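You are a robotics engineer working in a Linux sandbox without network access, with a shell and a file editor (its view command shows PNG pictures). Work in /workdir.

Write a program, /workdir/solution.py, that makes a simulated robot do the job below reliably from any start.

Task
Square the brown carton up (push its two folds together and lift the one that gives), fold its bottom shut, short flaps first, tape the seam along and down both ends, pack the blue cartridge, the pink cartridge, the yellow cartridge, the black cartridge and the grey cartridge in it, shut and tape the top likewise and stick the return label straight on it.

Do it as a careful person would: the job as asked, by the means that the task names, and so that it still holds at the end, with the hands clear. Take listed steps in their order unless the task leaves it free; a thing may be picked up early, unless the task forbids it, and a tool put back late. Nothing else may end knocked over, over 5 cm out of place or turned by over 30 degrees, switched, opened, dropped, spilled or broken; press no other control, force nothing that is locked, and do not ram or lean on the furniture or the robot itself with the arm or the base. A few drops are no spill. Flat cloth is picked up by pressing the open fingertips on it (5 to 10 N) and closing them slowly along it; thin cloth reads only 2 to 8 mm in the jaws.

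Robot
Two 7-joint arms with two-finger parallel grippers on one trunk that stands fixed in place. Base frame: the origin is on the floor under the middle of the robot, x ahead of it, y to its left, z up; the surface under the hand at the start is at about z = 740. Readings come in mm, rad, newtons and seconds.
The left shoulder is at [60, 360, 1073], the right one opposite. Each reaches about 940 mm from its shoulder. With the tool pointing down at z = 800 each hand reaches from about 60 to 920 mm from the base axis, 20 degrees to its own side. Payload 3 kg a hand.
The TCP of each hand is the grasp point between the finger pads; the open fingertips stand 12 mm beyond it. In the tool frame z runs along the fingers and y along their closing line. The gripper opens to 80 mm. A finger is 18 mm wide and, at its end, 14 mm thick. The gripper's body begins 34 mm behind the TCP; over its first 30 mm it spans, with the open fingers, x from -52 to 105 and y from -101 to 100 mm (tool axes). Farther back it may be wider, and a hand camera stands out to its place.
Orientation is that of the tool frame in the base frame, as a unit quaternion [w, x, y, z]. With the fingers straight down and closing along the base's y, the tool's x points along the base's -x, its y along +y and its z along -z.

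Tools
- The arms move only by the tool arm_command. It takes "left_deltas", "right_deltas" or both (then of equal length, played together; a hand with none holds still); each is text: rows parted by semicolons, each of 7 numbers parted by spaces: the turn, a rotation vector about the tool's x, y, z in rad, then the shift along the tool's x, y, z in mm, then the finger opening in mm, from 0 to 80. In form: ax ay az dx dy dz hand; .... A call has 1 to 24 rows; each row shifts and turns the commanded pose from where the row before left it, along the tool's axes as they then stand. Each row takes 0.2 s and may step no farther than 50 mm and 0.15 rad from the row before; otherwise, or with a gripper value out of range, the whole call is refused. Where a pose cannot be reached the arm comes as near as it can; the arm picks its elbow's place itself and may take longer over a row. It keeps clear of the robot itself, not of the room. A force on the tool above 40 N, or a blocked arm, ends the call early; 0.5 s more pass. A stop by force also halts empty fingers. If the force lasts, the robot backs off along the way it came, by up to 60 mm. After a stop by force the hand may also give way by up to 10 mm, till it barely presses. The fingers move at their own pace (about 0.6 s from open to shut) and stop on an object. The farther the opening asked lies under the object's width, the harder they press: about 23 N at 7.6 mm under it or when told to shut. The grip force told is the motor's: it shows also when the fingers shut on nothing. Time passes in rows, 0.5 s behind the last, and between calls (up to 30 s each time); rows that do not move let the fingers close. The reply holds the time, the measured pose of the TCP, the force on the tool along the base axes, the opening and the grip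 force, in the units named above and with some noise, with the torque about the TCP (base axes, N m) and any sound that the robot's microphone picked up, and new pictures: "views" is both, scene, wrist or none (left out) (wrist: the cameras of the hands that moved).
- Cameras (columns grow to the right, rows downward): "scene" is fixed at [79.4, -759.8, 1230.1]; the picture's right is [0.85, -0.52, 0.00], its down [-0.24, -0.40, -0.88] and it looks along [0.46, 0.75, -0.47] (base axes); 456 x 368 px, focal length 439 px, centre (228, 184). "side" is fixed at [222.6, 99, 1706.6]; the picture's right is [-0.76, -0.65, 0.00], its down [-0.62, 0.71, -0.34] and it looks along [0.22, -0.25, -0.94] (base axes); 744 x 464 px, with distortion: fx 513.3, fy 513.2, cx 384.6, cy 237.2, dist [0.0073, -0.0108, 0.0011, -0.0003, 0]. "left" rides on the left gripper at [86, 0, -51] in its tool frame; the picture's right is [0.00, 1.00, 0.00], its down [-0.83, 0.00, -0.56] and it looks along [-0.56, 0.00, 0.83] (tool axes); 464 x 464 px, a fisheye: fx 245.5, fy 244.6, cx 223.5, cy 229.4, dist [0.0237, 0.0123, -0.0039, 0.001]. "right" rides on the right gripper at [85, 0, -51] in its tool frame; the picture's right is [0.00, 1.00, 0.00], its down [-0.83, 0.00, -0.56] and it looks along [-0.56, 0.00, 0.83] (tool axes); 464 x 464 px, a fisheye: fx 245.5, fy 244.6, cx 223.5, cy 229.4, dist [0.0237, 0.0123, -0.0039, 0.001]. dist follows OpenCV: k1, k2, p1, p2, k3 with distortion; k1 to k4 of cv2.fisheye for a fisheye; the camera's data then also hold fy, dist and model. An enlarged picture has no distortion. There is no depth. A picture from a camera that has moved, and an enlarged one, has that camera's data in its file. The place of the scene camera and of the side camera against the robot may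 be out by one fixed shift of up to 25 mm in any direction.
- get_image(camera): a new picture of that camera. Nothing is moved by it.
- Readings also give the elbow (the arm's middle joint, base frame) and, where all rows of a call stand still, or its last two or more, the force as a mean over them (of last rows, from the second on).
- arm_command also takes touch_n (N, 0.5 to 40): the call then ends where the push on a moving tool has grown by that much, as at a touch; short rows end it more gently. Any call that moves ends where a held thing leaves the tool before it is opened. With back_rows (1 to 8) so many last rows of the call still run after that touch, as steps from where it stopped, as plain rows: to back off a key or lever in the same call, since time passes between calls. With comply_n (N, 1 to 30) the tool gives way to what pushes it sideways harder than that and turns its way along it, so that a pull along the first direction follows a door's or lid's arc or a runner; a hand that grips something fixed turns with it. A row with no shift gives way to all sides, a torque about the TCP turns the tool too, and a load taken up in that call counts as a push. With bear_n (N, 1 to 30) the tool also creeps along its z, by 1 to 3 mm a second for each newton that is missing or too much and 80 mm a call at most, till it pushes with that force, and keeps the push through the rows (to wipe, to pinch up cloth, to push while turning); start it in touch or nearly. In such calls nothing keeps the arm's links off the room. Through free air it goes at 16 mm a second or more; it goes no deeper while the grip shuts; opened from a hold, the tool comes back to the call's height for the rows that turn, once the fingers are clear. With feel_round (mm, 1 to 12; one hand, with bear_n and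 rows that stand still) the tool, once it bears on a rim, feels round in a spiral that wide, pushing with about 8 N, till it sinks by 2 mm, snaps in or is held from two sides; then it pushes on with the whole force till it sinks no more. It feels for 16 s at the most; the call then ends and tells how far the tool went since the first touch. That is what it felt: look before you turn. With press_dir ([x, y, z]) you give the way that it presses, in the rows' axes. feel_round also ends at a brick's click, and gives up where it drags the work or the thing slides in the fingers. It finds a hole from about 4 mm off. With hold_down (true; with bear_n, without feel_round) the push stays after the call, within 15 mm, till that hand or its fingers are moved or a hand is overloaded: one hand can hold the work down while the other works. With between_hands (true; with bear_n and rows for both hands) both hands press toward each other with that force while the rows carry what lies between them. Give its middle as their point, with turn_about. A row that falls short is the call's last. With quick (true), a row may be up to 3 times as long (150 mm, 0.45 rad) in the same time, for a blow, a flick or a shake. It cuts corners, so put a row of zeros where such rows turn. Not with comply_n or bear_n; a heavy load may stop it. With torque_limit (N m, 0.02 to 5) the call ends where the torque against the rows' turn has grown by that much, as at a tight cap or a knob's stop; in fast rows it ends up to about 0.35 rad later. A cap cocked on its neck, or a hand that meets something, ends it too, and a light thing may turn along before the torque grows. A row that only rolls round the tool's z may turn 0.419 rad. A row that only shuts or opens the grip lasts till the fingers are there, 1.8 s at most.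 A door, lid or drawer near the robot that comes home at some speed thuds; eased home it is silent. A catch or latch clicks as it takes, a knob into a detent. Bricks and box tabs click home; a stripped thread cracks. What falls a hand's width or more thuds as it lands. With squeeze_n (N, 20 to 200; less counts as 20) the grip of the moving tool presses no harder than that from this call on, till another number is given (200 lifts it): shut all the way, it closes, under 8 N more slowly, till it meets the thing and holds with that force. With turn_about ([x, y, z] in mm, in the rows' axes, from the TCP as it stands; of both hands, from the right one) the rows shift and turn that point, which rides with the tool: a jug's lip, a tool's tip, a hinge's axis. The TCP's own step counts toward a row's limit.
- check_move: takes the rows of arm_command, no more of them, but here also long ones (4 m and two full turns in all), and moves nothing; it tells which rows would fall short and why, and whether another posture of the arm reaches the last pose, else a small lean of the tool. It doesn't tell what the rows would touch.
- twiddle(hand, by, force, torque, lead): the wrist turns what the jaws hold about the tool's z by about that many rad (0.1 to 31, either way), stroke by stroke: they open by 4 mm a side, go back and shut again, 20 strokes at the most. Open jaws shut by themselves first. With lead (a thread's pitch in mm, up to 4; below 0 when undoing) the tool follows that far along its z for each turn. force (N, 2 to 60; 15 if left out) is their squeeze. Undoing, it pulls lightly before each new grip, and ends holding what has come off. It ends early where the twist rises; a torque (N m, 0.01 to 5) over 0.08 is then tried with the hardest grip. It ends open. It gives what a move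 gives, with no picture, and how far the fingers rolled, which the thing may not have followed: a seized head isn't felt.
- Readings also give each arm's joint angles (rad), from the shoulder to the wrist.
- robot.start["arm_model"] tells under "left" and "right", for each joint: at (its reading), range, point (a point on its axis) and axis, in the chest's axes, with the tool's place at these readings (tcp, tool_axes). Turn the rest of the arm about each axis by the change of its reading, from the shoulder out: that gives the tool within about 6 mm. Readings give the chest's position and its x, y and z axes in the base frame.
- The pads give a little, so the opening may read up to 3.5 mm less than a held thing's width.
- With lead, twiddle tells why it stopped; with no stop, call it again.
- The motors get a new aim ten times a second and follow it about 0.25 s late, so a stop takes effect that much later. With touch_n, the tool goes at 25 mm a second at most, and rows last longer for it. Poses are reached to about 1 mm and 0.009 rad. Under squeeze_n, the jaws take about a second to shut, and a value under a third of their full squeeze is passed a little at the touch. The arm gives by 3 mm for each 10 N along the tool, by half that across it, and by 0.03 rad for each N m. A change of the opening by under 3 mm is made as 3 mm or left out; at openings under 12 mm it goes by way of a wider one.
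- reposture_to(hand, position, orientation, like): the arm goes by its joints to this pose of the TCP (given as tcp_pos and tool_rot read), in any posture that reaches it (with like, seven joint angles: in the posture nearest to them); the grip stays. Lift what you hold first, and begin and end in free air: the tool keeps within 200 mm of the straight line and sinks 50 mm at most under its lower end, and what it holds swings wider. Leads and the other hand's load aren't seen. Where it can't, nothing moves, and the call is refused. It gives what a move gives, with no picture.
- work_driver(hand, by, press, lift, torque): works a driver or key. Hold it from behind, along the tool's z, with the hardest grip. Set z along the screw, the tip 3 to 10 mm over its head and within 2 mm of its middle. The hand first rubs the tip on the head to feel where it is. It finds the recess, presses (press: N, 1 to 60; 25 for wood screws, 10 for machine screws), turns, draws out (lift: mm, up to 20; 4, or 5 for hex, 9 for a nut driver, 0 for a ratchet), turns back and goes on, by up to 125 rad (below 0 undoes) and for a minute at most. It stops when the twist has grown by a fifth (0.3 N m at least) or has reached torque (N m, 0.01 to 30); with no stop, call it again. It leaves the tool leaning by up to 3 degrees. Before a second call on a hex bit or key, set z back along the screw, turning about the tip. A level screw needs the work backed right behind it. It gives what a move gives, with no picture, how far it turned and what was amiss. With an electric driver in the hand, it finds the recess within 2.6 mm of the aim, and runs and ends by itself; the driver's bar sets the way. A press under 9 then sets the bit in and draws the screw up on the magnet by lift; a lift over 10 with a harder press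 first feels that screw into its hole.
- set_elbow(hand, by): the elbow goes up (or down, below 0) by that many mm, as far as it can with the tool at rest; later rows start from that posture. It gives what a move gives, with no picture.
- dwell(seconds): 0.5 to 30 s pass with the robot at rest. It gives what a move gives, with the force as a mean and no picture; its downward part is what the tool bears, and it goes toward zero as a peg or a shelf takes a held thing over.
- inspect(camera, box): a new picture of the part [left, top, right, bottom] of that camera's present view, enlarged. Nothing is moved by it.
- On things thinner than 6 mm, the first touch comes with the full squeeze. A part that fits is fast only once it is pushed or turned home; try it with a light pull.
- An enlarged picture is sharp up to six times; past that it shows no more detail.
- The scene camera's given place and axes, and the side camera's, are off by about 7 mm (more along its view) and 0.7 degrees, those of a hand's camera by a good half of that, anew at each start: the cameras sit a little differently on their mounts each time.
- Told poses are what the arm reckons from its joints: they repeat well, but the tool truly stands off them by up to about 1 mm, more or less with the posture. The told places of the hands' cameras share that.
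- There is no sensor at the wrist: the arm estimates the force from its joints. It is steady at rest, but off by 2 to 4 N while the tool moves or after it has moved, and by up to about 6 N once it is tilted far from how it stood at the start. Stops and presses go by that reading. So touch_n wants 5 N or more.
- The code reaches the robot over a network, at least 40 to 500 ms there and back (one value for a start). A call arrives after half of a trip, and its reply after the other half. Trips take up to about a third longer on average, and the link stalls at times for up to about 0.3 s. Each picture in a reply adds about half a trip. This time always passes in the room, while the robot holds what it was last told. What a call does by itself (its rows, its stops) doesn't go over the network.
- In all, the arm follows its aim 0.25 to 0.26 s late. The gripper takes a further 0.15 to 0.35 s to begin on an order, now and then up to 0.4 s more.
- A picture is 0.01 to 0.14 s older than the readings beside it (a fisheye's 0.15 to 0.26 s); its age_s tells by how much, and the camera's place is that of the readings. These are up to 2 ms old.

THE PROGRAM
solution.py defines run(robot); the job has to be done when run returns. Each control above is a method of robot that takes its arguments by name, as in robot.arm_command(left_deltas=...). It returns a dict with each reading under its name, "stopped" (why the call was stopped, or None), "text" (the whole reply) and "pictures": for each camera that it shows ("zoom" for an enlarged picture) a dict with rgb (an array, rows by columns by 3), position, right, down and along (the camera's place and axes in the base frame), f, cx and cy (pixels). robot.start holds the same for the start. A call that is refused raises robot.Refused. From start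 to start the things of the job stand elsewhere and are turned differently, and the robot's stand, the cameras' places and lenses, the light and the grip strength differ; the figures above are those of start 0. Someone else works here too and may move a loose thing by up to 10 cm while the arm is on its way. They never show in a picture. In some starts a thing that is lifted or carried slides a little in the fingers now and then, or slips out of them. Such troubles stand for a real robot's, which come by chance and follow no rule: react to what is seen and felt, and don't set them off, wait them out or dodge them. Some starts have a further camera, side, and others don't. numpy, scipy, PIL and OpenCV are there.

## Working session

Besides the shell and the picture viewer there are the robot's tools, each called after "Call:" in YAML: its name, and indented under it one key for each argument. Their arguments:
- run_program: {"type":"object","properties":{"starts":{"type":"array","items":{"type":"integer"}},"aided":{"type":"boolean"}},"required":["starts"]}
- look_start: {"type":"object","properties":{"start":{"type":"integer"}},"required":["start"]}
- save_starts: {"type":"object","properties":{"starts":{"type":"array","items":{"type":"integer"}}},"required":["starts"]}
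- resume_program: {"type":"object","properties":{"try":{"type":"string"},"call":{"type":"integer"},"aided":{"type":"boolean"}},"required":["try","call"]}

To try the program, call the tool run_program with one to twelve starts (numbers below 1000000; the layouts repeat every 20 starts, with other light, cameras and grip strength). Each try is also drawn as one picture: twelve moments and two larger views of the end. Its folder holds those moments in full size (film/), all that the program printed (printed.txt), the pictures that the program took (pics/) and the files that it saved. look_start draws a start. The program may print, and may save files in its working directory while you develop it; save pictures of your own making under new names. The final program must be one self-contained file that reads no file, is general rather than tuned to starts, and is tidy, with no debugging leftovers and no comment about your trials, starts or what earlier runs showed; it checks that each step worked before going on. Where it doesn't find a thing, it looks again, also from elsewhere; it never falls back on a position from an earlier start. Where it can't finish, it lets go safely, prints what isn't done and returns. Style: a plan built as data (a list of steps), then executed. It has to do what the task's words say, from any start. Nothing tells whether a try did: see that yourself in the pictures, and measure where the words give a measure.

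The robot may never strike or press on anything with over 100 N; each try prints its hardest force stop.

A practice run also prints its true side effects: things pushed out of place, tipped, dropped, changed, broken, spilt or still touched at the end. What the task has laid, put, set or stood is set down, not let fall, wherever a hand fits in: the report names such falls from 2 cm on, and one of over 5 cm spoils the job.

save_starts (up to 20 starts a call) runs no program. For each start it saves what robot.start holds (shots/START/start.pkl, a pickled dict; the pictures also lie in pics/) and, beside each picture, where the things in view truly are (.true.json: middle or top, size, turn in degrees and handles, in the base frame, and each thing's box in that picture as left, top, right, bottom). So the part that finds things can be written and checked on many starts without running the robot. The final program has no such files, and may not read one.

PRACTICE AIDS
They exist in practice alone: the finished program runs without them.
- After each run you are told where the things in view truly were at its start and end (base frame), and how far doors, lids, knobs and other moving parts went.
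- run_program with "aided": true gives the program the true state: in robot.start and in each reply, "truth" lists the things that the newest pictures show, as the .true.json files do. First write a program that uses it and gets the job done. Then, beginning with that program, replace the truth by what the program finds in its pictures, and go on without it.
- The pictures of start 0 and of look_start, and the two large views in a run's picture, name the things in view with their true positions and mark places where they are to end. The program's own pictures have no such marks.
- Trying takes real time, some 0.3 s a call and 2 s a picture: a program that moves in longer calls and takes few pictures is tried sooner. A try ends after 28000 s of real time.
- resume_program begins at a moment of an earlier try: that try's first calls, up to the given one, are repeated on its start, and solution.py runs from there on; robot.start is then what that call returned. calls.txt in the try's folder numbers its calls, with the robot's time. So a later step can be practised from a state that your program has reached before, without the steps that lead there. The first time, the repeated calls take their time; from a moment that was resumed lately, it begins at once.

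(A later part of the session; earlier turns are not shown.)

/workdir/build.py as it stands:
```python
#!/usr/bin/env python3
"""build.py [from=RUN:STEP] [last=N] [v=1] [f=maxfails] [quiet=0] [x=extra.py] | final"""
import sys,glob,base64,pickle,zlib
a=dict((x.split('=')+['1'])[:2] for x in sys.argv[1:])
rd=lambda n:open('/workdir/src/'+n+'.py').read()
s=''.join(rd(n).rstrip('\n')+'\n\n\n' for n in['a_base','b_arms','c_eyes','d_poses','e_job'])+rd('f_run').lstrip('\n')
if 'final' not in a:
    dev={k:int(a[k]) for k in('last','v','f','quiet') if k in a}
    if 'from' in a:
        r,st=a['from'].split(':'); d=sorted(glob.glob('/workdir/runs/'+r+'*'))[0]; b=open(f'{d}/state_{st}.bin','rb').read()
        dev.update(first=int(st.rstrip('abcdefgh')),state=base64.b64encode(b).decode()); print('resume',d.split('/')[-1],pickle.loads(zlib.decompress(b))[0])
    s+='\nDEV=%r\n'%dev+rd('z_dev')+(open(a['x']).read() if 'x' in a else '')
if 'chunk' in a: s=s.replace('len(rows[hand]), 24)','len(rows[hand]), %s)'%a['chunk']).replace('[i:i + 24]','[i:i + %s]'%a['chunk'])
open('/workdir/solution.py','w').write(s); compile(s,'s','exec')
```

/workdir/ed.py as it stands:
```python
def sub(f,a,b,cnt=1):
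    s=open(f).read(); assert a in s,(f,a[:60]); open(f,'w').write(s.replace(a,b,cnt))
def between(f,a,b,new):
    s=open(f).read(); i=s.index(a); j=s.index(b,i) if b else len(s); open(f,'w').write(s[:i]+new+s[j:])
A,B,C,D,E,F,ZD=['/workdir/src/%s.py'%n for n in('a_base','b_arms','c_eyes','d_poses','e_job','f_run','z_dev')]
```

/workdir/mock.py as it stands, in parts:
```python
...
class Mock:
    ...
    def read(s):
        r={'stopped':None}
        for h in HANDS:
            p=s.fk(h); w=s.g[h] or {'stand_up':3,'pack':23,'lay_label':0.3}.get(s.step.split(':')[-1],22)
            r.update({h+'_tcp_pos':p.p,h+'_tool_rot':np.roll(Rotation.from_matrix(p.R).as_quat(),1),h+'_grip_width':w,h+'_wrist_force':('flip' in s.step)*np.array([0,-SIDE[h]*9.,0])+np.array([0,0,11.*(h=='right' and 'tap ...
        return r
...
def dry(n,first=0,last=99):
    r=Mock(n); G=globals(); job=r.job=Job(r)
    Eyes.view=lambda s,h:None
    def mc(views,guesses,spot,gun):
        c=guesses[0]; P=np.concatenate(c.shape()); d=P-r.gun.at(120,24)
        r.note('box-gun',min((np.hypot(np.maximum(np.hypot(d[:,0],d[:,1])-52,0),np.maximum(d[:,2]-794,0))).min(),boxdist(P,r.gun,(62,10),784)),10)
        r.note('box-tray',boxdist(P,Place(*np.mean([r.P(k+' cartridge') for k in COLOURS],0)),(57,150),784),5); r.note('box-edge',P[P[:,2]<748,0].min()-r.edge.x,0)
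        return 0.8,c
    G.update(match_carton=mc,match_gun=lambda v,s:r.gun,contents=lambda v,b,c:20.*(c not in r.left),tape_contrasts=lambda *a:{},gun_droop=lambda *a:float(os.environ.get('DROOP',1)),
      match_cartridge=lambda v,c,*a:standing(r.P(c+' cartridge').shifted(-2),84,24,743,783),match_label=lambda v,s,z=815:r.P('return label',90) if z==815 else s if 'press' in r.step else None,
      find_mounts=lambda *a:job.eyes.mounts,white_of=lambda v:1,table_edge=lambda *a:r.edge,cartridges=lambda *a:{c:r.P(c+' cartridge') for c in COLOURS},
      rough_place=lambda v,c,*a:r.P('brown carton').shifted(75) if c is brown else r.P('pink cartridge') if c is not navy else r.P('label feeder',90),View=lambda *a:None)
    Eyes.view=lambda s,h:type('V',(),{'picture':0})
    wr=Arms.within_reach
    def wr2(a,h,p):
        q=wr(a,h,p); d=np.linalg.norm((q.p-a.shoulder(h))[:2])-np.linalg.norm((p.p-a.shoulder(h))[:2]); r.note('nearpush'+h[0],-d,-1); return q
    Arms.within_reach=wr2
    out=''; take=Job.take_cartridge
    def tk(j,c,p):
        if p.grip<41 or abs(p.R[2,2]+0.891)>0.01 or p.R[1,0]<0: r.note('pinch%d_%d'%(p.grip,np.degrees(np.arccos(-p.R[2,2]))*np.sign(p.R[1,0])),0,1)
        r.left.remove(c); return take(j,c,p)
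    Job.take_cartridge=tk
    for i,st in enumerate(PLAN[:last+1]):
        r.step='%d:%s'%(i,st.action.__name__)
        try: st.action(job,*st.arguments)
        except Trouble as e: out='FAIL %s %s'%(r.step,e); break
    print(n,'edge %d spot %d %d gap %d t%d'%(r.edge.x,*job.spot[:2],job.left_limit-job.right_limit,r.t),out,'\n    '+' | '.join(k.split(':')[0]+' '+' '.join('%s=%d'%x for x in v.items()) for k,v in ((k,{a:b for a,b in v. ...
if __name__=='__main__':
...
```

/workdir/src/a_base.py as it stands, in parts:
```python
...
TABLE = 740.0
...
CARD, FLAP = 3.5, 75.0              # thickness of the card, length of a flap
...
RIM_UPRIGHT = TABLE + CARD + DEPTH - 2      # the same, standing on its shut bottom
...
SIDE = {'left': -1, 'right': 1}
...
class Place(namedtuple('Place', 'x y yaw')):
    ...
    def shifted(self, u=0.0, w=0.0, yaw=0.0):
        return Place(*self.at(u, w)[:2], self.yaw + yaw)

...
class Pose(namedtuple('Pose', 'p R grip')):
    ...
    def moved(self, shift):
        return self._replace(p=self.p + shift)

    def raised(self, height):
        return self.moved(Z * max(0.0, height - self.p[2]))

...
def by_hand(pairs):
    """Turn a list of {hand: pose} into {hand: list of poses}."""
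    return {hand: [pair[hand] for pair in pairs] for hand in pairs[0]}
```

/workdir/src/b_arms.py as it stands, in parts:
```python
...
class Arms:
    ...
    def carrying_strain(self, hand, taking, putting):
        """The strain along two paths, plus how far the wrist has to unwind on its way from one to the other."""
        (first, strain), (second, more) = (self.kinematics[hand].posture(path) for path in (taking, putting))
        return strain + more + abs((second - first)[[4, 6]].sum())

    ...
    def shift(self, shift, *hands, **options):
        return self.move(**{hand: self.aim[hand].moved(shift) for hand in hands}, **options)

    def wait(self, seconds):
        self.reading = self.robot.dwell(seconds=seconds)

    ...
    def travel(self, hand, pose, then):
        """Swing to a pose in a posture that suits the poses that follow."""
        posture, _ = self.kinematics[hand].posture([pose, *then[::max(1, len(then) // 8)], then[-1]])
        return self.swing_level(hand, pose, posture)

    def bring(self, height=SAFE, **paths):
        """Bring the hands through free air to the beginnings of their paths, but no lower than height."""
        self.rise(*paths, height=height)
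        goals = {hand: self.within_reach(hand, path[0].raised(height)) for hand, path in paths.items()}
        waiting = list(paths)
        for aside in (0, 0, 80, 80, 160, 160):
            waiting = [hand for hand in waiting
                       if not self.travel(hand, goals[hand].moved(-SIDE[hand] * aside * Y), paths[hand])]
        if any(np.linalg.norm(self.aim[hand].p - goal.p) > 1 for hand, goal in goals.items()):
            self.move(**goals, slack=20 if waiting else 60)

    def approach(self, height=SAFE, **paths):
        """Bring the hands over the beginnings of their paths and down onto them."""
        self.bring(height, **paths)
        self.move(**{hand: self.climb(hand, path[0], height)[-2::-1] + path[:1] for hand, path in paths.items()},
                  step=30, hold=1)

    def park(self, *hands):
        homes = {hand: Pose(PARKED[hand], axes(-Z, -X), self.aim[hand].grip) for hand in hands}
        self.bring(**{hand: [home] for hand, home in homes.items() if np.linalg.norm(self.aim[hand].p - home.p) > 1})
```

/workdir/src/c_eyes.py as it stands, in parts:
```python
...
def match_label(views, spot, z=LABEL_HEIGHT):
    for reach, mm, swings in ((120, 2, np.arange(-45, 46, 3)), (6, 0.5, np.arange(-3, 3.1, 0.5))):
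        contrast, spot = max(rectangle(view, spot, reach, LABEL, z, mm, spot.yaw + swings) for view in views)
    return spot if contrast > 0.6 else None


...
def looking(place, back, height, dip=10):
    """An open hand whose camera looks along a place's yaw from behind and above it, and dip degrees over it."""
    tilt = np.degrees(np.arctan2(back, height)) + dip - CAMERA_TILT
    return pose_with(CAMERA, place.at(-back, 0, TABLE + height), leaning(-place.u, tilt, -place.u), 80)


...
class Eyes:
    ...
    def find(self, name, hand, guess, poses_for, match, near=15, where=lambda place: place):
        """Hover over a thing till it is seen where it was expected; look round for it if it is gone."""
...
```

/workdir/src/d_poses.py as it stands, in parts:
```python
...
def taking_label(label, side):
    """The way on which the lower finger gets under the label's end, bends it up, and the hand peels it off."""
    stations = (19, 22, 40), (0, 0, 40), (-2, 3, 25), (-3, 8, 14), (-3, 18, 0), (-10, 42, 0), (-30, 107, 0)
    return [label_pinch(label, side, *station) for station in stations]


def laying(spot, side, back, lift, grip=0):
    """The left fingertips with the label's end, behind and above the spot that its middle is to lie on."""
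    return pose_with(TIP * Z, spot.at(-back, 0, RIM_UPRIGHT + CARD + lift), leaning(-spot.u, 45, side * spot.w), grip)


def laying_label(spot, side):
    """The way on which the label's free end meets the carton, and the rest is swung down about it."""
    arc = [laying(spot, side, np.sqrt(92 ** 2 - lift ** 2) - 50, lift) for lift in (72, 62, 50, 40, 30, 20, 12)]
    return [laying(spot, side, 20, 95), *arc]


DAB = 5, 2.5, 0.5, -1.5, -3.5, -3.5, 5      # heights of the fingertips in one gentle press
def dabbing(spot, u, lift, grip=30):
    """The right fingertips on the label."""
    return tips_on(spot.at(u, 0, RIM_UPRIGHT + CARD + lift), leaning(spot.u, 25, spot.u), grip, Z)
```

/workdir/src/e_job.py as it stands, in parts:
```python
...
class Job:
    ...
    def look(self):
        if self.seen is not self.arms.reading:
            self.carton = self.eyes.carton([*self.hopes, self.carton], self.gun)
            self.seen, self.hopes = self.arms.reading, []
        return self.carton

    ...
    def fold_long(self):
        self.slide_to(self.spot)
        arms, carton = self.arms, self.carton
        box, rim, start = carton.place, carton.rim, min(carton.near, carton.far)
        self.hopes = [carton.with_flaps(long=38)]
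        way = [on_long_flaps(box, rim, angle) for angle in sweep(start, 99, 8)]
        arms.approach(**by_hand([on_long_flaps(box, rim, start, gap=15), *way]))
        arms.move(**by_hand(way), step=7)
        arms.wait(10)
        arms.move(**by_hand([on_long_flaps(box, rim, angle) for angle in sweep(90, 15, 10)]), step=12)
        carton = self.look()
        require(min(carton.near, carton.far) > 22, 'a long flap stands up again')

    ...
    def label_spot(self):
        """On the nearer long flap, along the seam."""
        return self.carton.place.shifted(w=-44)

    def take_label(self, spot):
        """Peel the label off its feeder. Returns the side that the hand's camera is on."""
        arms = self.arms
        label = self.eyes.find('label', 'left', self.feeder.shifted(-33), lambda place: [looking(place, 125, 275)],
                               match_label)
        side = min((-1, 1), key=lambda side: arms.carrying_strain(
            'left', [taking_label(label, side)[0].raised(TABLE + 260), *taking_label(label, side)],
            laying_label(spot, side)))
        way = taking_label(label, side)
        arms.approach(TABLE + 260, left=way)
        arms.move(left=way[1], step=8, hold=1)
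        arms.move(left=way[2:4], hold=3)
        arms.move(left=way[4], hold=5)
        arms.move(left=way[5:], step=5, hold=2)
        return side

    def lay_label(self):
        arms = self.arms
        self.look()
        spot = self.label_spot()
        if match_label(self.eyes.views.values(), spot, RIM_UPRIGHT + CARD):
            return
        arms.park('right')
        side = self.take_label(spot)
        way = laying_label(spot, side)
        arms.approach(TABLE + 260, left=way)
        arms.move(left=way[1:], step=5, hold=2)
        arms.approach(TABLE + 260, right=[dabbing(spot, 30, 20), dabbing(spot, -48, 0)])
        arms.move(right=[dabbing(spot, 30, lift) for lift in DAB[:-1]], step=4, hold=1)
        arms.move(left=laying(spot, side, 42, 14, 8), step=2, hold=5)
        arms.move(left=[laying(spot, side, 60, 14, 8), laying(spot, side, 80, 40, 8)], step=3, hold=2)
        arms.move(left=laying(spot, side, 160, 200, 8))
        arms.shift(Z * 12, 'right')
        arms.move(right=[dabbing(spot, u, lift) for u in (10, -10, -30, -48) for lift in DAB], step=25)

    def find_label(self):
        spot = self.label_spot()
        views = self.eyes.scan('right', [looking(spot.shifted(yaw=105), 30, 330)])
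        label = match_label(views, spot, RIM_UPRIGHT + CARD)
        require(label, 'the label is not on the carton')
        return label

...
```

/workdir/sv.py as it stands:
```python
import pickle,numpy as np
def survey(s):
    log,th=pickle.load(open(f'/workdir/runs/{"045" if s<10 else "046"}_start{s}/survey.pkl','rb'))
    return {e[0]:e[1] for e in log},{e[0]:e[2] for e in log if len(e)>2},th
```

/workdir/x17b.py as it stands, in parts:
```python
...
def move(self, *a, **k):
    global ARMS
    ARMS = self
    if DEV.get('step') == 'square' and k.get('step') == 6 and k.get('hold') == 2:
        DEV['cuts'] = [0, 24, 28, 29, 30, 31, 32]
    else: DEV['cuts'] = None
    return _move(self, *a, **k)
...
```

Call:
resume_program:
  try: "114_start78"
  call: 553

```text
start 78: the program ran to its end; ended at 1370 s after 12 calls; force stops 0; side effects: return label is still touched; picture: runs/116_start78/film.png
truly, at the start (base frame, mm): brown carton middle [514.0, -165.0, 742.0], turned -112.0 degrees; blue cartridge middle [570.0, 42.0, 764.0], turned 90.0 degrees; brown carton inside top [473.0, -149.0, 818.0], turned -112.0 degrees; pink cartridge middle [514.0, 44.0, 764.0], turned 85.0 degrees; yellow cartridge middle [458.0, 46.0, 764.0], turned 89.0 degrees; black cartridge middle [402.0, 48.0, 764.0], turned 91.0 degrees; grey cartridge middle [346.0, 51.0, 764.0], turned 86.0 degrees; return label middle [513.0, 210.0, 815.0], turned -74.0 degrees; label feeder middle [545.0, 219.0, 777.0], turned -74.0 degrees; brown carton front top flap middle [597.0, -197.0, 742.0], turned to 0.0 degrees (shut 90.0, open 0.0); brown carton left top flap middle [606.0, -163.0, 748.0], turned to 0.0 degrees (shut 90.0, open 0.0); brown carton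 left wall middle [527.0, -132.0, 748.0], turned to 2.0 degrees (shut 90.0, open 0.0); brown carton back top flap middle [542.0, -337.0, 751.0], turned to 0.0 degrees (shut 90.0, open 0.0); brown carton back wall middle [459.0, -304.0, 751.0], turned to 178.0 degrees (shut 90.0, open 0.0); brown carton left bottom flap middle [448.0, -101.0, 748.0], turned to 0.0 degrees (shut 90.0, open 0.0); brown carton front bottom flap middle [432.0, -132.0, 742.0], turned to 0.0 degrees (shut 90.0, open 0.0)
truly, at the end (base frame, mm): brown carton middle [513.0, -268.0, 792.0], turned -109.0 degrees; return label middle [392.0, -249.0, 911.0], turned 161.0 degrees; brown carton back top flap middle [402.0, -236.0, 843.0], turned to 90.3 degrees (shut 90.0, open 0.0); brown carton left top flap middle [464.0, -176.0, 839.0], turned to 90.0 degrees (shut 90.0, open 0.0); brown carton front top flap middle [477.0, -256.0, 843.0], turned to 90.1 degrees (shut 90.0, open 0.0); brown carton right top flap middle [414.0, -315.0, 839.0], turned to 90.6 degrees (shut 90.0, open 0.0); brown carton back wall middle [366.0, -223.0, 792.0], turned to 92.0 degrees (shut 90.0, open 0.0); brown carton left wall middle [475.0, -140.0, 792.0], turned to 88.0 degrees (shut 90.0, open 0.0); brown carton right wall middle [403.0, -352.0, 792.0], turned to 88.0 degrees (shut 90.0, open 0.0); cartridge tray middle [458.0, 46.0, 747.0], turned 88.0 degrees; green tape gun middle [498.0, -513.0, 769.0], turned -7.0 degrees
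truly, parts that move: brown carton front top flap turns from 90 (shut) to 0 (open) degrees: 0 at the start, 0 to 90.2 on the way, 90.1 at the end; brown carton left top flap turns from 90 (shut) to 0 (open) degrees: 0 at the start, 0 to 90 on the way, 90 at the end; brown carton left wall turns from 90 (shut) to 0 (open) degrees: 2 at the start, 2 to 88 on the way, 88 at the end; brown carton back top flap turns from 90 (shut) to 0 (open) degrees: 0 at the start, 0 to 90.3 on the way, 90.3 at the end; brown carton back wall turns from 90 (shut) to 0 (open) degrees: 178 at the start, 92 to 178 on the way, 92 at the end; brown carton left bottom flap turns from 90 (shut) to 0 (open) degrees: 0 at the start, 0 to 0 on the way, 0 at the end; brown carton front bottom flap turns from 90 (shut) to 0 (open) degrees: 0 at the start, 0 to 0 on the way, 0 at the end; brown carton right top flap turns from 90 (shut) to 0 (open) degrees: 90.7 at the start, 90.6 to 90.7 on the way, 90.6 at the end
high [ 0.76  0.23  0.19  1.94  0.96  0.73 -3.2 ] [ 403.3 -218.4 1069.8] [158.0, 246.0, 1362.8]
first [ 0.73  0.41  0.26  1.96  1.13  0.58 -3.45] [ 402.9 -218.9  950.7] [196.0, 210.9, 1329.9]
last [ 0.56  0.57  0.41  1.97  1.19  0.47 -3.64] [ 409.9 -198.4  869.8] [240.0, 205.9, 1298.0]
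up [ 0.59  0.23  0.38  1.94  0.91  0.7  -3.17] [ 402.8 -217.7 1070.3] [166.1, 253.0, 1363.0]
True
home [ 0.49 -0.26 -0.16  2.67 -0.89  0.43 -0.19] [ 499.2  206.8 1000.1] [63.0, 372.9, 1399.1]
rows [ 2.86 -1.23 -1.71  1.98 -0.94  0.58 -2.06] [ 402.4 -218.6 1000. ] [371.9, 365.9, 1169.1]
rows first [ 2.86 -1.45 -1.71  1.95 -1.22  0.65 -1.98] [ 402.8 -218.7  950.2] [385.1, 368.8, 1100.9]
left hand would fall short: row 1 (row 1: joint 1, 2 at its end (1 is at the shoulder); short by 10.0 mm and 0.0 rad; another posture of the arm reaches the last pose)
```

```bash
cd /workdir; cat > e18a.py <<'E'
from ed import *
sub(B,'''        for aside in (0, 0, 80, 80, 160, 160):
            waiting = [hand for hand in waiting
                       if not self.travel(hand, goals[hand].moved(-SIDE[hand] * aside * Y), paths[hand])]
''','''        for aside, up in np.repeat([(0, 0), (80, 0), (160, 0), (0, 70)], len(paths), axis=0):
            waiting = [hand for hand in waiting
                       if not self.travel(hand, goals[hand].moved(up * Z - SIDE[hand] * aside * Y), paths[hand])]
''')
sub(C,'return spot if contrast > 0.6 else None','return spot if contrast > 0.8 else None')
sub(E,'''        arms.move(**by_hand(way), step=7)
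        arms.wait(10)''','''        arms.move(**by_hand(way), step=7, slack=15)
        arms.wait(10)''')
s=open(E).read()
a=s.index('    def take_label(self, spot):'); b=s.index('    def find_label(self):')
s=s[:a]+'''    def take_label(self, spot):
        """Peel the label off its feeder. Returns the side that the hand's camera is on."""
        arms = self.arms
        label = self.eyes.find('label', 'left', self.feeder.shifted(-33), lambda place: [looking(place, 125, 275)],
                               match_label)
        side = min((-1, 1), key=lambda side: arms.carrying_strain(
            'left', [taking_label(label, side)[0].raised(TABLE + 260), *taking_label(label, side)],
            laying_label(spot, side)))
        way = taking_label(label, side)

        def peel():
            arms.move(left=way[4], hold=5)
            arms.move(left=way[5:], step=5, hold=2)

        def go_on():
            """The label sticks to the fingers, so the carton is the only place to leave it."""
            peel()
            self.stick_label(spot, side)

        arms.approach(TABLE + 260, left=way)
        arms.move(left=way[1], step=8, hold=1)
        arms.move(left=way[2:4], hold=3)
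        self.put_back = go_on
        peel()
        self.put_back = lambda: self.stick_label(spot, side)
        return side

    def stick_label(self, spot, side):
        """Lay the held label on the carton, hold its end down with the right hand and let it go."""
        arms, way = self.arms, laying_label(spot, side)
        arms.approach(TABLE + 260, left=way)
        self.put_back = None
        arms.move(left=way[1:], step=5, hold=2, slack=12)
        arms.approach(TABLE + 260, right=[dabbing(spot, 30, 20), dabbing(spot, -48, 0)])
        arms.move(right=[dabbing(spot, 30, lift) for lift in DAB[:-1]], step=4, hold=1)
        arms.move(left=laying(spot, side, 42, 14, 8), step=2, hold=5, slack=12)
        arms.move(left=[laying(spot, side, 60, 14, 8), laying(spot, side, 80, 40, 8)], step=3, hold=2, slack=12)
        arms.move(left=laying(spot, side, 160, 200, 8), slack=50)
        arms.shift(Z * 12, 'right')
        arms.move(right=[dabbing(spot, u, lift) for u in (10, -10, -30, -48) for lift in DAB], step=25)

    def lay_label(self):
        self.look()
        spot = self.label_spot()
        if not match_label(self.eyes.views.values(), spot, RIM_UPRIGHT + CARD):
            self.arms.park('right')
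            self.stick_label(spot, self.take_label(spot))

'''+s[b:]
open(E,'w').write(s)
E
python3 e18a.py; sed -i 's/job.left_limit-job.right_limit/job.left_limit/' mock.py; ./build.py from=114_start78:24 v=1 f=3
```

```text
resume 114_start78 539
```

```bash
cd /workdir; (python3 mock.py > mock18.txt 2>&1 &) ; sed -n 1,330p src/c_eyes.py
```

```text
# ------------------------------------------------------------------ pictures

OPEN_TIPS = np.array([[3.8, -42.9, 0.0], [3.8, 42.9, 0.0]])    # their middles in the tool frame


class View:
    """A picture of a hand's fisheye camera, with the camera's mounting error and colour cast taken out."""

    def __init__(self, picture, opening=80, mount=np.zeros(6), white=np.ones(3)):
        self.picture, self.opening = picture, opening
        self.rgb = picture['rgb'].astype(np.float32) / np.float32(white)
        self.focal = np.array([picture['f'], picture.get('fy', picture['f'])])
        self.centre = np.array([picture['cx'], picture['cy']])
        self.told = np.column_stack([picture['right'], picture['down'], picture['along']])
        self.remount(mount)

    def remount(self, mount):
        self.p = self.picture['position'] + self.told @ mount[:3]
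        self.R = self.told @ Rotation.from_rotvec(np.radians(mount[3:])).as_matrix()

    def bent(self, angle):
        return angle * np.polyval([*self.picture['dist'][::-1], 1], angle ** 2)

    def pixels(self, points):
        local = (points - self.p) @ self.R
        radius = np.linalg.norm(local[..., :2], axis=-1, keepdims=True) + 1e-9
        return self.centre + self.focal * local[..., :2] / radius * self.bent(np.arctan2(radius, local[..., 2:]))

    def directions(self, pixels):
        """Lines of sight in the camera's own axes."""
        offset = (pixels - self.centre) / self.focal
        radius = np.linalg.norm(offset, axis=1, keepdims=True) + 1e-9
        angles = np.linspace(0, 1.5, 300)
        angle = np.interp(radius, self.bent(angles), angles)
        return np.c_[offset / radius * np.sin(angle), np.cos(angle)]

    def clear(self, pixels):
        """Which pixels show the room, not the rim of the lens or the fingers."""
        across, down = np.moveaxis((pixels - self.centre) / self.focal, -1, 0)
        inside = (pixels > 1).all(-1) & (pixels < np.array(self.rgb.shape[1::-1]) - 2).all(-1)
        between = (np.abs(across) < self.opening / 200 - 0.14) & (down < 0.55)
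        return inside & (np.hypot(across, down) < 1.04) & (between | (down < 0.25))

    def sample(self, points):
        pixels = self.pixels(points).astype(np.float32)
        return cv2.remap(self.rgb, pixels, None, cv2.INTER_LINEAR), self.clear(pixels)

    def features(self):
        grey = cv2.resize(cv2.cvtColor(self.picture['rgb'], cv2.COLOR_RGB2GRAY), None, fx=2, fy=2,
                          interpolation=cv2.INTER_CUBIC)
        points, descriptors = cv2.SIFT_create(1500, contrastThreshold=0.02).detectAndCompute(grey, None)
        pixels = np.array([point.pt for point in points]) / 2 - 0.375
        keep = self.clear(pixels)
        return self.directions(pixels[keep]), descriptors[keep]


def soft(value, low, high):
    return np.clip((value - low) / (high - low), 0, 1)


def fingertips(views):
    """Lines of sight to the two open fingertips, which are black in all views of their hand."""
    light = np.max([view.rgb.mean(-1) / np.percentile(view.rgb.mean(-1), 90) for view in views], 0)
    pixels = np.indices(light.shape)[::-1].reshape(2, -1).T
    across, down = ((pixels - views[0].centre) / views[0].focal).T
    weights = [soft(light.ravel(), 0.55, 0.4) * (np.hypot(across - side, down - 0.39) < 0.2) for side in (-0.44, 0.44)]
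    return views[0].directions(np.array([weight @ pixels / weight.sum() for weight in weights]))


def find_mounts(views, poses):
    """How each hand's camera really sits: lines of sight to the same spot have to meet.

    The views of each hand end with one that was taken in the given pose of that hand.
    """
    features = [(view, *view.features()) for hand in HANDS for view in views[hand]]
    pairs = []
    for (first, rays, looks), (second, other_rays, other_looks) in itertools.combinations(features, 2):
        matches = cv2.BFMatcher().knnMatch(looks, other_looks, k=2)
        a, b = np.array([(m.queryIdx, m.trainIdx) for m, n in matches if m.distance < 0.75 * n.distance]
                        + [(0, 0)]).T
        pairs.append((first, second, rays[a], other_rays[b]))
    tips = {hand: fingertips(views[hand]) for hand in HANDS}

    def misses(mounts):
        for hand, mount in zip(HANDS, mounts.reshape(2, 6)):
            for view in views[hand]:
                view.remount(mount)
        errors = []
        for first, second, a, b in pairs:
            base, a, b = unit(second.p - first.p), a @ first.R.T, b @ second.R.T
            errors.append(np.cross(a, b) @ base / np.sqrt(2.01 - (a @ base) ** 2 - (b @ base) ** 2))
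        return np.degrees(np.concatenate(errors))

    def errors(mounts):
        spots = misses(mounts)[good] / noise
        own = [np.cross(views[hand][-1].R @ ray, poses[hand].point(tip) - views[hand][-1].p) / 0.18
               for hand in HANDS for ray, tip in zip(tips[hand], OPEN_TIPS)]
        return np.r_[spots / np.sqrt(1 + np.abs(spots)), np.ravel(own), mounts / spread]

    spread, mounts = np.tile([3, 3, 5, 0.35, 0.35, 0.35], 2), np.zeros(12)
    for noise in (0.5, 0.2, 0.1, 0.08):
        good = np.abs(misses(mounts)) < 4 * noise
        mounts = least_squares(errors, mounts, x_scale=spread).x
    return dict(zip(HANDS, mounts.reshape(2, 6)))


def shares(rgb):
    return np.moveaxis(rgb / (rgb.sum(-1, keepdims=True) + 0.02), -1, 0)


def hue(rgb):
    """Runs from 0 for red to 1 for yellow."""
    r, g, b = shares(rgb)
    return (g - b) / np.maximum(r - b, 0.01)


def brown(rgb):
    r, _, b = shares(rgb)
    return soft(r - b, 0.04, 0.19) * soft(np.abs(hue(rgb) - 0.56), 0.25, 0.15)


def green(rgb):
    r, g, b = shares(rgb)
    return soft(g - r, 0.02, 0.11) * soft(g - b, -0.01, 0.01)


def navy(rgb):
    r, _, b = shares(rgb)
    return soft(b - r, 0.02, 0.06) * soft(rgb.mean(-1), 0.55, 0.35)


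def neutral(rgb):
    return soft(np.ptp(rgb, axis=-1) / (rgb.sum(-1) + 0.15), 0.12, 0.07)


def blue(rgb):
    r, _, b = shares(rgb)
    return soft(b - r, 0.15, 0.3)


def pink(rgb):
    r, g, b = shares(rgb)
    return soft(r - g, 0.1, 0.25) * soft(b - g, 0, 0.05)


def yellow(rgb):
    _, g, b = shares(rgb)
    return soft(g - b, 0.15, 0.25) * soft(hue(rgb), 0.62, 0.72)


def black(rgb):
    return neutral(rgb) * soft(rgb.mean(-1), 0.45, 0.25)


def grey(rgb):
    return neutral(rgb) * soft(rgb.mean(-1), 0.15, 0.35) * soft(rgb.mean(-1), 0.95, 0.8)


def drab(rgb):
    """Much less brown than most of the picture, as black and grey look within the carton."""
    r, _, b = shares(rgb)
    return soft((r - b) / np.median(r - b), 0.7, 0.55) * (1 - blue(rgb) - pink(rgb))


INKS = {'blue': blue, 'pink': pink, 'yellow': yellow, 'black': black, 'grey': grey}


def white_of(view):
    """The colour of the bare table below a camera."""
    rgb, clear = view.sample(grid(Place(view.p[0] + 40, view.p[1], 0), TABLE, 180, 4))
    rgb, light = rgb[clear], rgb[clear].sum(1)
    return np.median(rgb[(light > np.percentile(light, 60)) & (np.ptp(rgb, axis=1) < 0.12 * light)], 0)


def grid(place, z, half, mm):
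    """Points of a level square about a place; rows run along its u and columns along its w."""
    steps = np.arange(-int(half / mm), int(half / mm) + 1) * mm
    return place.at(z=z) + steps[:, None, None] * place.u + steps[None, :, None] * place.w


class Chart:
    """Where a view shows one colour, cast onto a level plane."""

    def __init__(self, view, colour, place, z, half, mm):
        points = grid(place._replace(yaw=0), z, half, mm)
        self.rgb, clear = view.sample(points)
        self.view, self.p, self.R, self.corner, self.mm = view, view.p, view.R, points[0, 0], mm
        self.clear = clear.astype(np.float32)
        self.mask = colour(self.rgb) * self.clear

    def draw(self, solids):
        """The outline that convex solids would have in this chart."""
        canvas = np.zeros(np.multiply(self.mask.shape, 3), np.uint8)
        for corners in solids:
            rays = (corners - self.view.p) @ self.view.R @ self.R.T
            hits = self.p + rays * (self.corner[2] - self.p[2]) / np.minimum(rays[:, 2:], -1)
            outline = np.int32(((hits - self.corner)[:, 1::-1] / self.mm * 3 + 1) * 16)
            cv2.fillConvexPoly(canvas, cv2.convexHull(outline), 255, shift=4)
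        return cv2.resize(canvas, self.mask.shape, interpolation=cv2.INTER_AREA) * self.clear / 255

    def misfit(self, solids, blur):
        stride = max(1, int(blur / self.mm))
        errors = cv2.GaussianBlur(self.draw(solids) - self.mask, None, blur / self.mm)
        return errors[::stride, ::stride].ravel() * stride * self.mm

    def agreement(self, solids):
        """The part of the outline that has the colour inside it and not outside it."""
        drawn, ring = self.draw(solids), np.ones((2 * int(7 / self.mm) + 1,) * 2, np.uint8)
        inner, outer = drawn - cv2.erode(drawn, ring), (cv2.dilate(drawn, ring) - drawn) * self.clear
        return (inner * self.mask).sum() / (inner.sum() + 1) - (outer * self.mask).sum() / (outer.sum() + 1)


class CardChart(Chart):
    """A chart of brown card, however pale the light makes it, that leaves out the gun with its brown tape."""

    def __init__(self, view, place, z, mm, gun):
        super().__init__(view, brown, place, z, 340, mm)
        if gun:
            self.clear *= 1 - self.draw([standing(gun.shifted(150), 180, 160, TABLE, TABLE + 56).corners()])
        near = cv2.dilate(self.mask, np.ones((2 * int(5 / mm) + 1,) * 2, np.uint8))
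        self.mask *= self.clear / np.maximum(near, 0.55)


def search(charts, shape, centre, yaws):
    """The place near the charts' centre at which a shape covers their colour best."""
    best = -np.inf, centre
    for yaw in yaws:
        score = 0
        for chart in charts:
            drawn = chart.draw(shape(centre._replace(yaw=yaw)))
            pattern = 2 * drawn - cv2.dilate(drawn, np.ones((2 * int(15 / chart.mm) + 1,) * 2, np.uint8))
            score = score + cv2.filter2D(chart.mask - 0.4 * chart.clear, -1, pattern, borderType=cv2.BORDER_CONSTANT)
        spot = np.unravel_index(score.argmax(), score.shape)
        if score[spot] > best[0]:
            best = score[spot], Place(*(chart.corner[:2] + np.multiply(spot, chart.mm)), yaw)
    return best[1]


def fit(charts, shape, guess, spread, blurs=(12, 6, 3, 1.5)):
    """Adjust the numbers that describe a shape till its outlines match the charts."""
    guess, spread = np.array(guess, float), np.array(spread, float)

    def errors(values, blur):
        solids = shape(values)
        return np.concatenate([chart.misfit(solids, blur) for chart in charts] + [(values - guess) / spread])

    values = guess
    for blur in blurs:
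        for _ in range(4):
            steps = np.diag(np.minimum(spread / 3, max(1, blur / 3)))
            slopes = np.array([(errors(values + step, blur) - errors(values - step, blur)) / (2 * step.max())
                               for step in steps])
            change = -np.linalg.solve(slopes @ slopes.T, slopes @ errors(values, blur))
            values = values + change / max(1, np.abs(change).max() / (3 * blur))
            if np.abs(change).max() < blur / 8:
                break
    return values


def rectangle(view, centre, reach, size, z, mm, yaws):
    """The level rectangle of a size that has the clearest edge on every side, as (contrast, place)."""
    length, width = np.int32(np.round(np.divide(size, 2 * mm)))
    step, found = max(1, round(2 / mm)), []
    for yaw in yaws:
        points = grid(centre._replace(yaw=yaw), z, reach + size[0] / 2 + 5, mm)
        rgb, clear = view.sample(points)
        image, cues = np.log(rgb + 0.05), []
        for axis, half, other in ((0, length, width), (1, width, length)):
            jump = (np.roll(image, step, axis) - np.roll(image, -step, axis)) * clear[..., None]
            along = 2 * int(other * 0.85) + 1
            edge = np.linalg.norm(cv2.blur(jump, (along, step | 1) if axis == 0 else (step | 1, along)), axis=-1)
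            cues += [np.roll(edge, half, axis), np.roll(edge, -half, axis)]
        score = len(cues) / sum(1 / (cue + 0.01) for cue in cues)
        score *= np.linalg.norm(points - centre.at(z=z), axis=-1) <= reach
        found.append((score.max(), Place(*points.reshape(-1, 3)[score.argmax(), :2], yaw)))
    return max(found)


def table_edge(view, near):
    """The place on the table's front edge that is level with a place on it."""
    best = None
    for yaw in range(-12, 13):
        points = grid(Place(near.x - 200, near.y, yaw), TABLE, 400, 3)
        rgb, clear = view.sample(points)
        light = np.log(rgb.sum(-1) + 0.05)
        rise = np.percentile((np.roll(light, -2, 0) - np.roll(light, 2, 0)) * clear, 40, axis=1)
        middle = points[:, len(points) // 2]
        rise *= (middle[:, 0] > 150) & (middle[:, 0] < near.x - 80)
        edges = np.flatnonzero((rise > 0.1) & (rise >= np.roll(rise, 1)) & (rise >= np.roll(rise, -1)))
        for row in edges[-1:]:
            option = round(middle[row, 0] / 30) + rise[row], Place(*middle[row, :2], yaw)
            best = max(best or option, option)
    require(best, "the table's edge is not to be seen")
    return best[1]


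# ------------------------------------------------------------------ shapes of the things

def solid(origin, *edges):
    """The corners of a block that three edges span."""
    return origin + np.array(list(itertools.product((0, 1), repeat=3))) @ np.array(edges)


class Carton(namedtuple('Carton', 'place rim shear near right far left')):
    """The carton with the angle between its walls and the inward angles of its upper flaps.

    It stands with the creases of those flaps at the height rim, or, with no rim, lies with its front wall at place.
    """

    @property
    def middle(self):
        return self.place if self.rim else self.place.shifted(WIDTH / 2 * cos(self.shear))

    def centred(self, middle):
        return self._replace(place=middle if self.rim else middle.shifted(-WIDTH / 2 * cos(self.shear)))

    def with_flaps(self, short=None, long=None):
        ends = {} if short is None else {'left': short, 'right': short}
        sides = {} if long is None else {'near': long, 'far': long}
        return self._replace(**ends, **sides)

    def numbers(self):
        return [*self.place, *self[2:7 if self.rim else 3]]

    def with_numbers(self, numbers):
        return Carton(Place(*numbers[:3]), self.rim, *numbers[3:], *self[len(numbers) - 1:])

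    def shape(self):
        u = self.place.u
        across, up = (self.place.w, Z) if self.rim else (Z, self.place.w)
```

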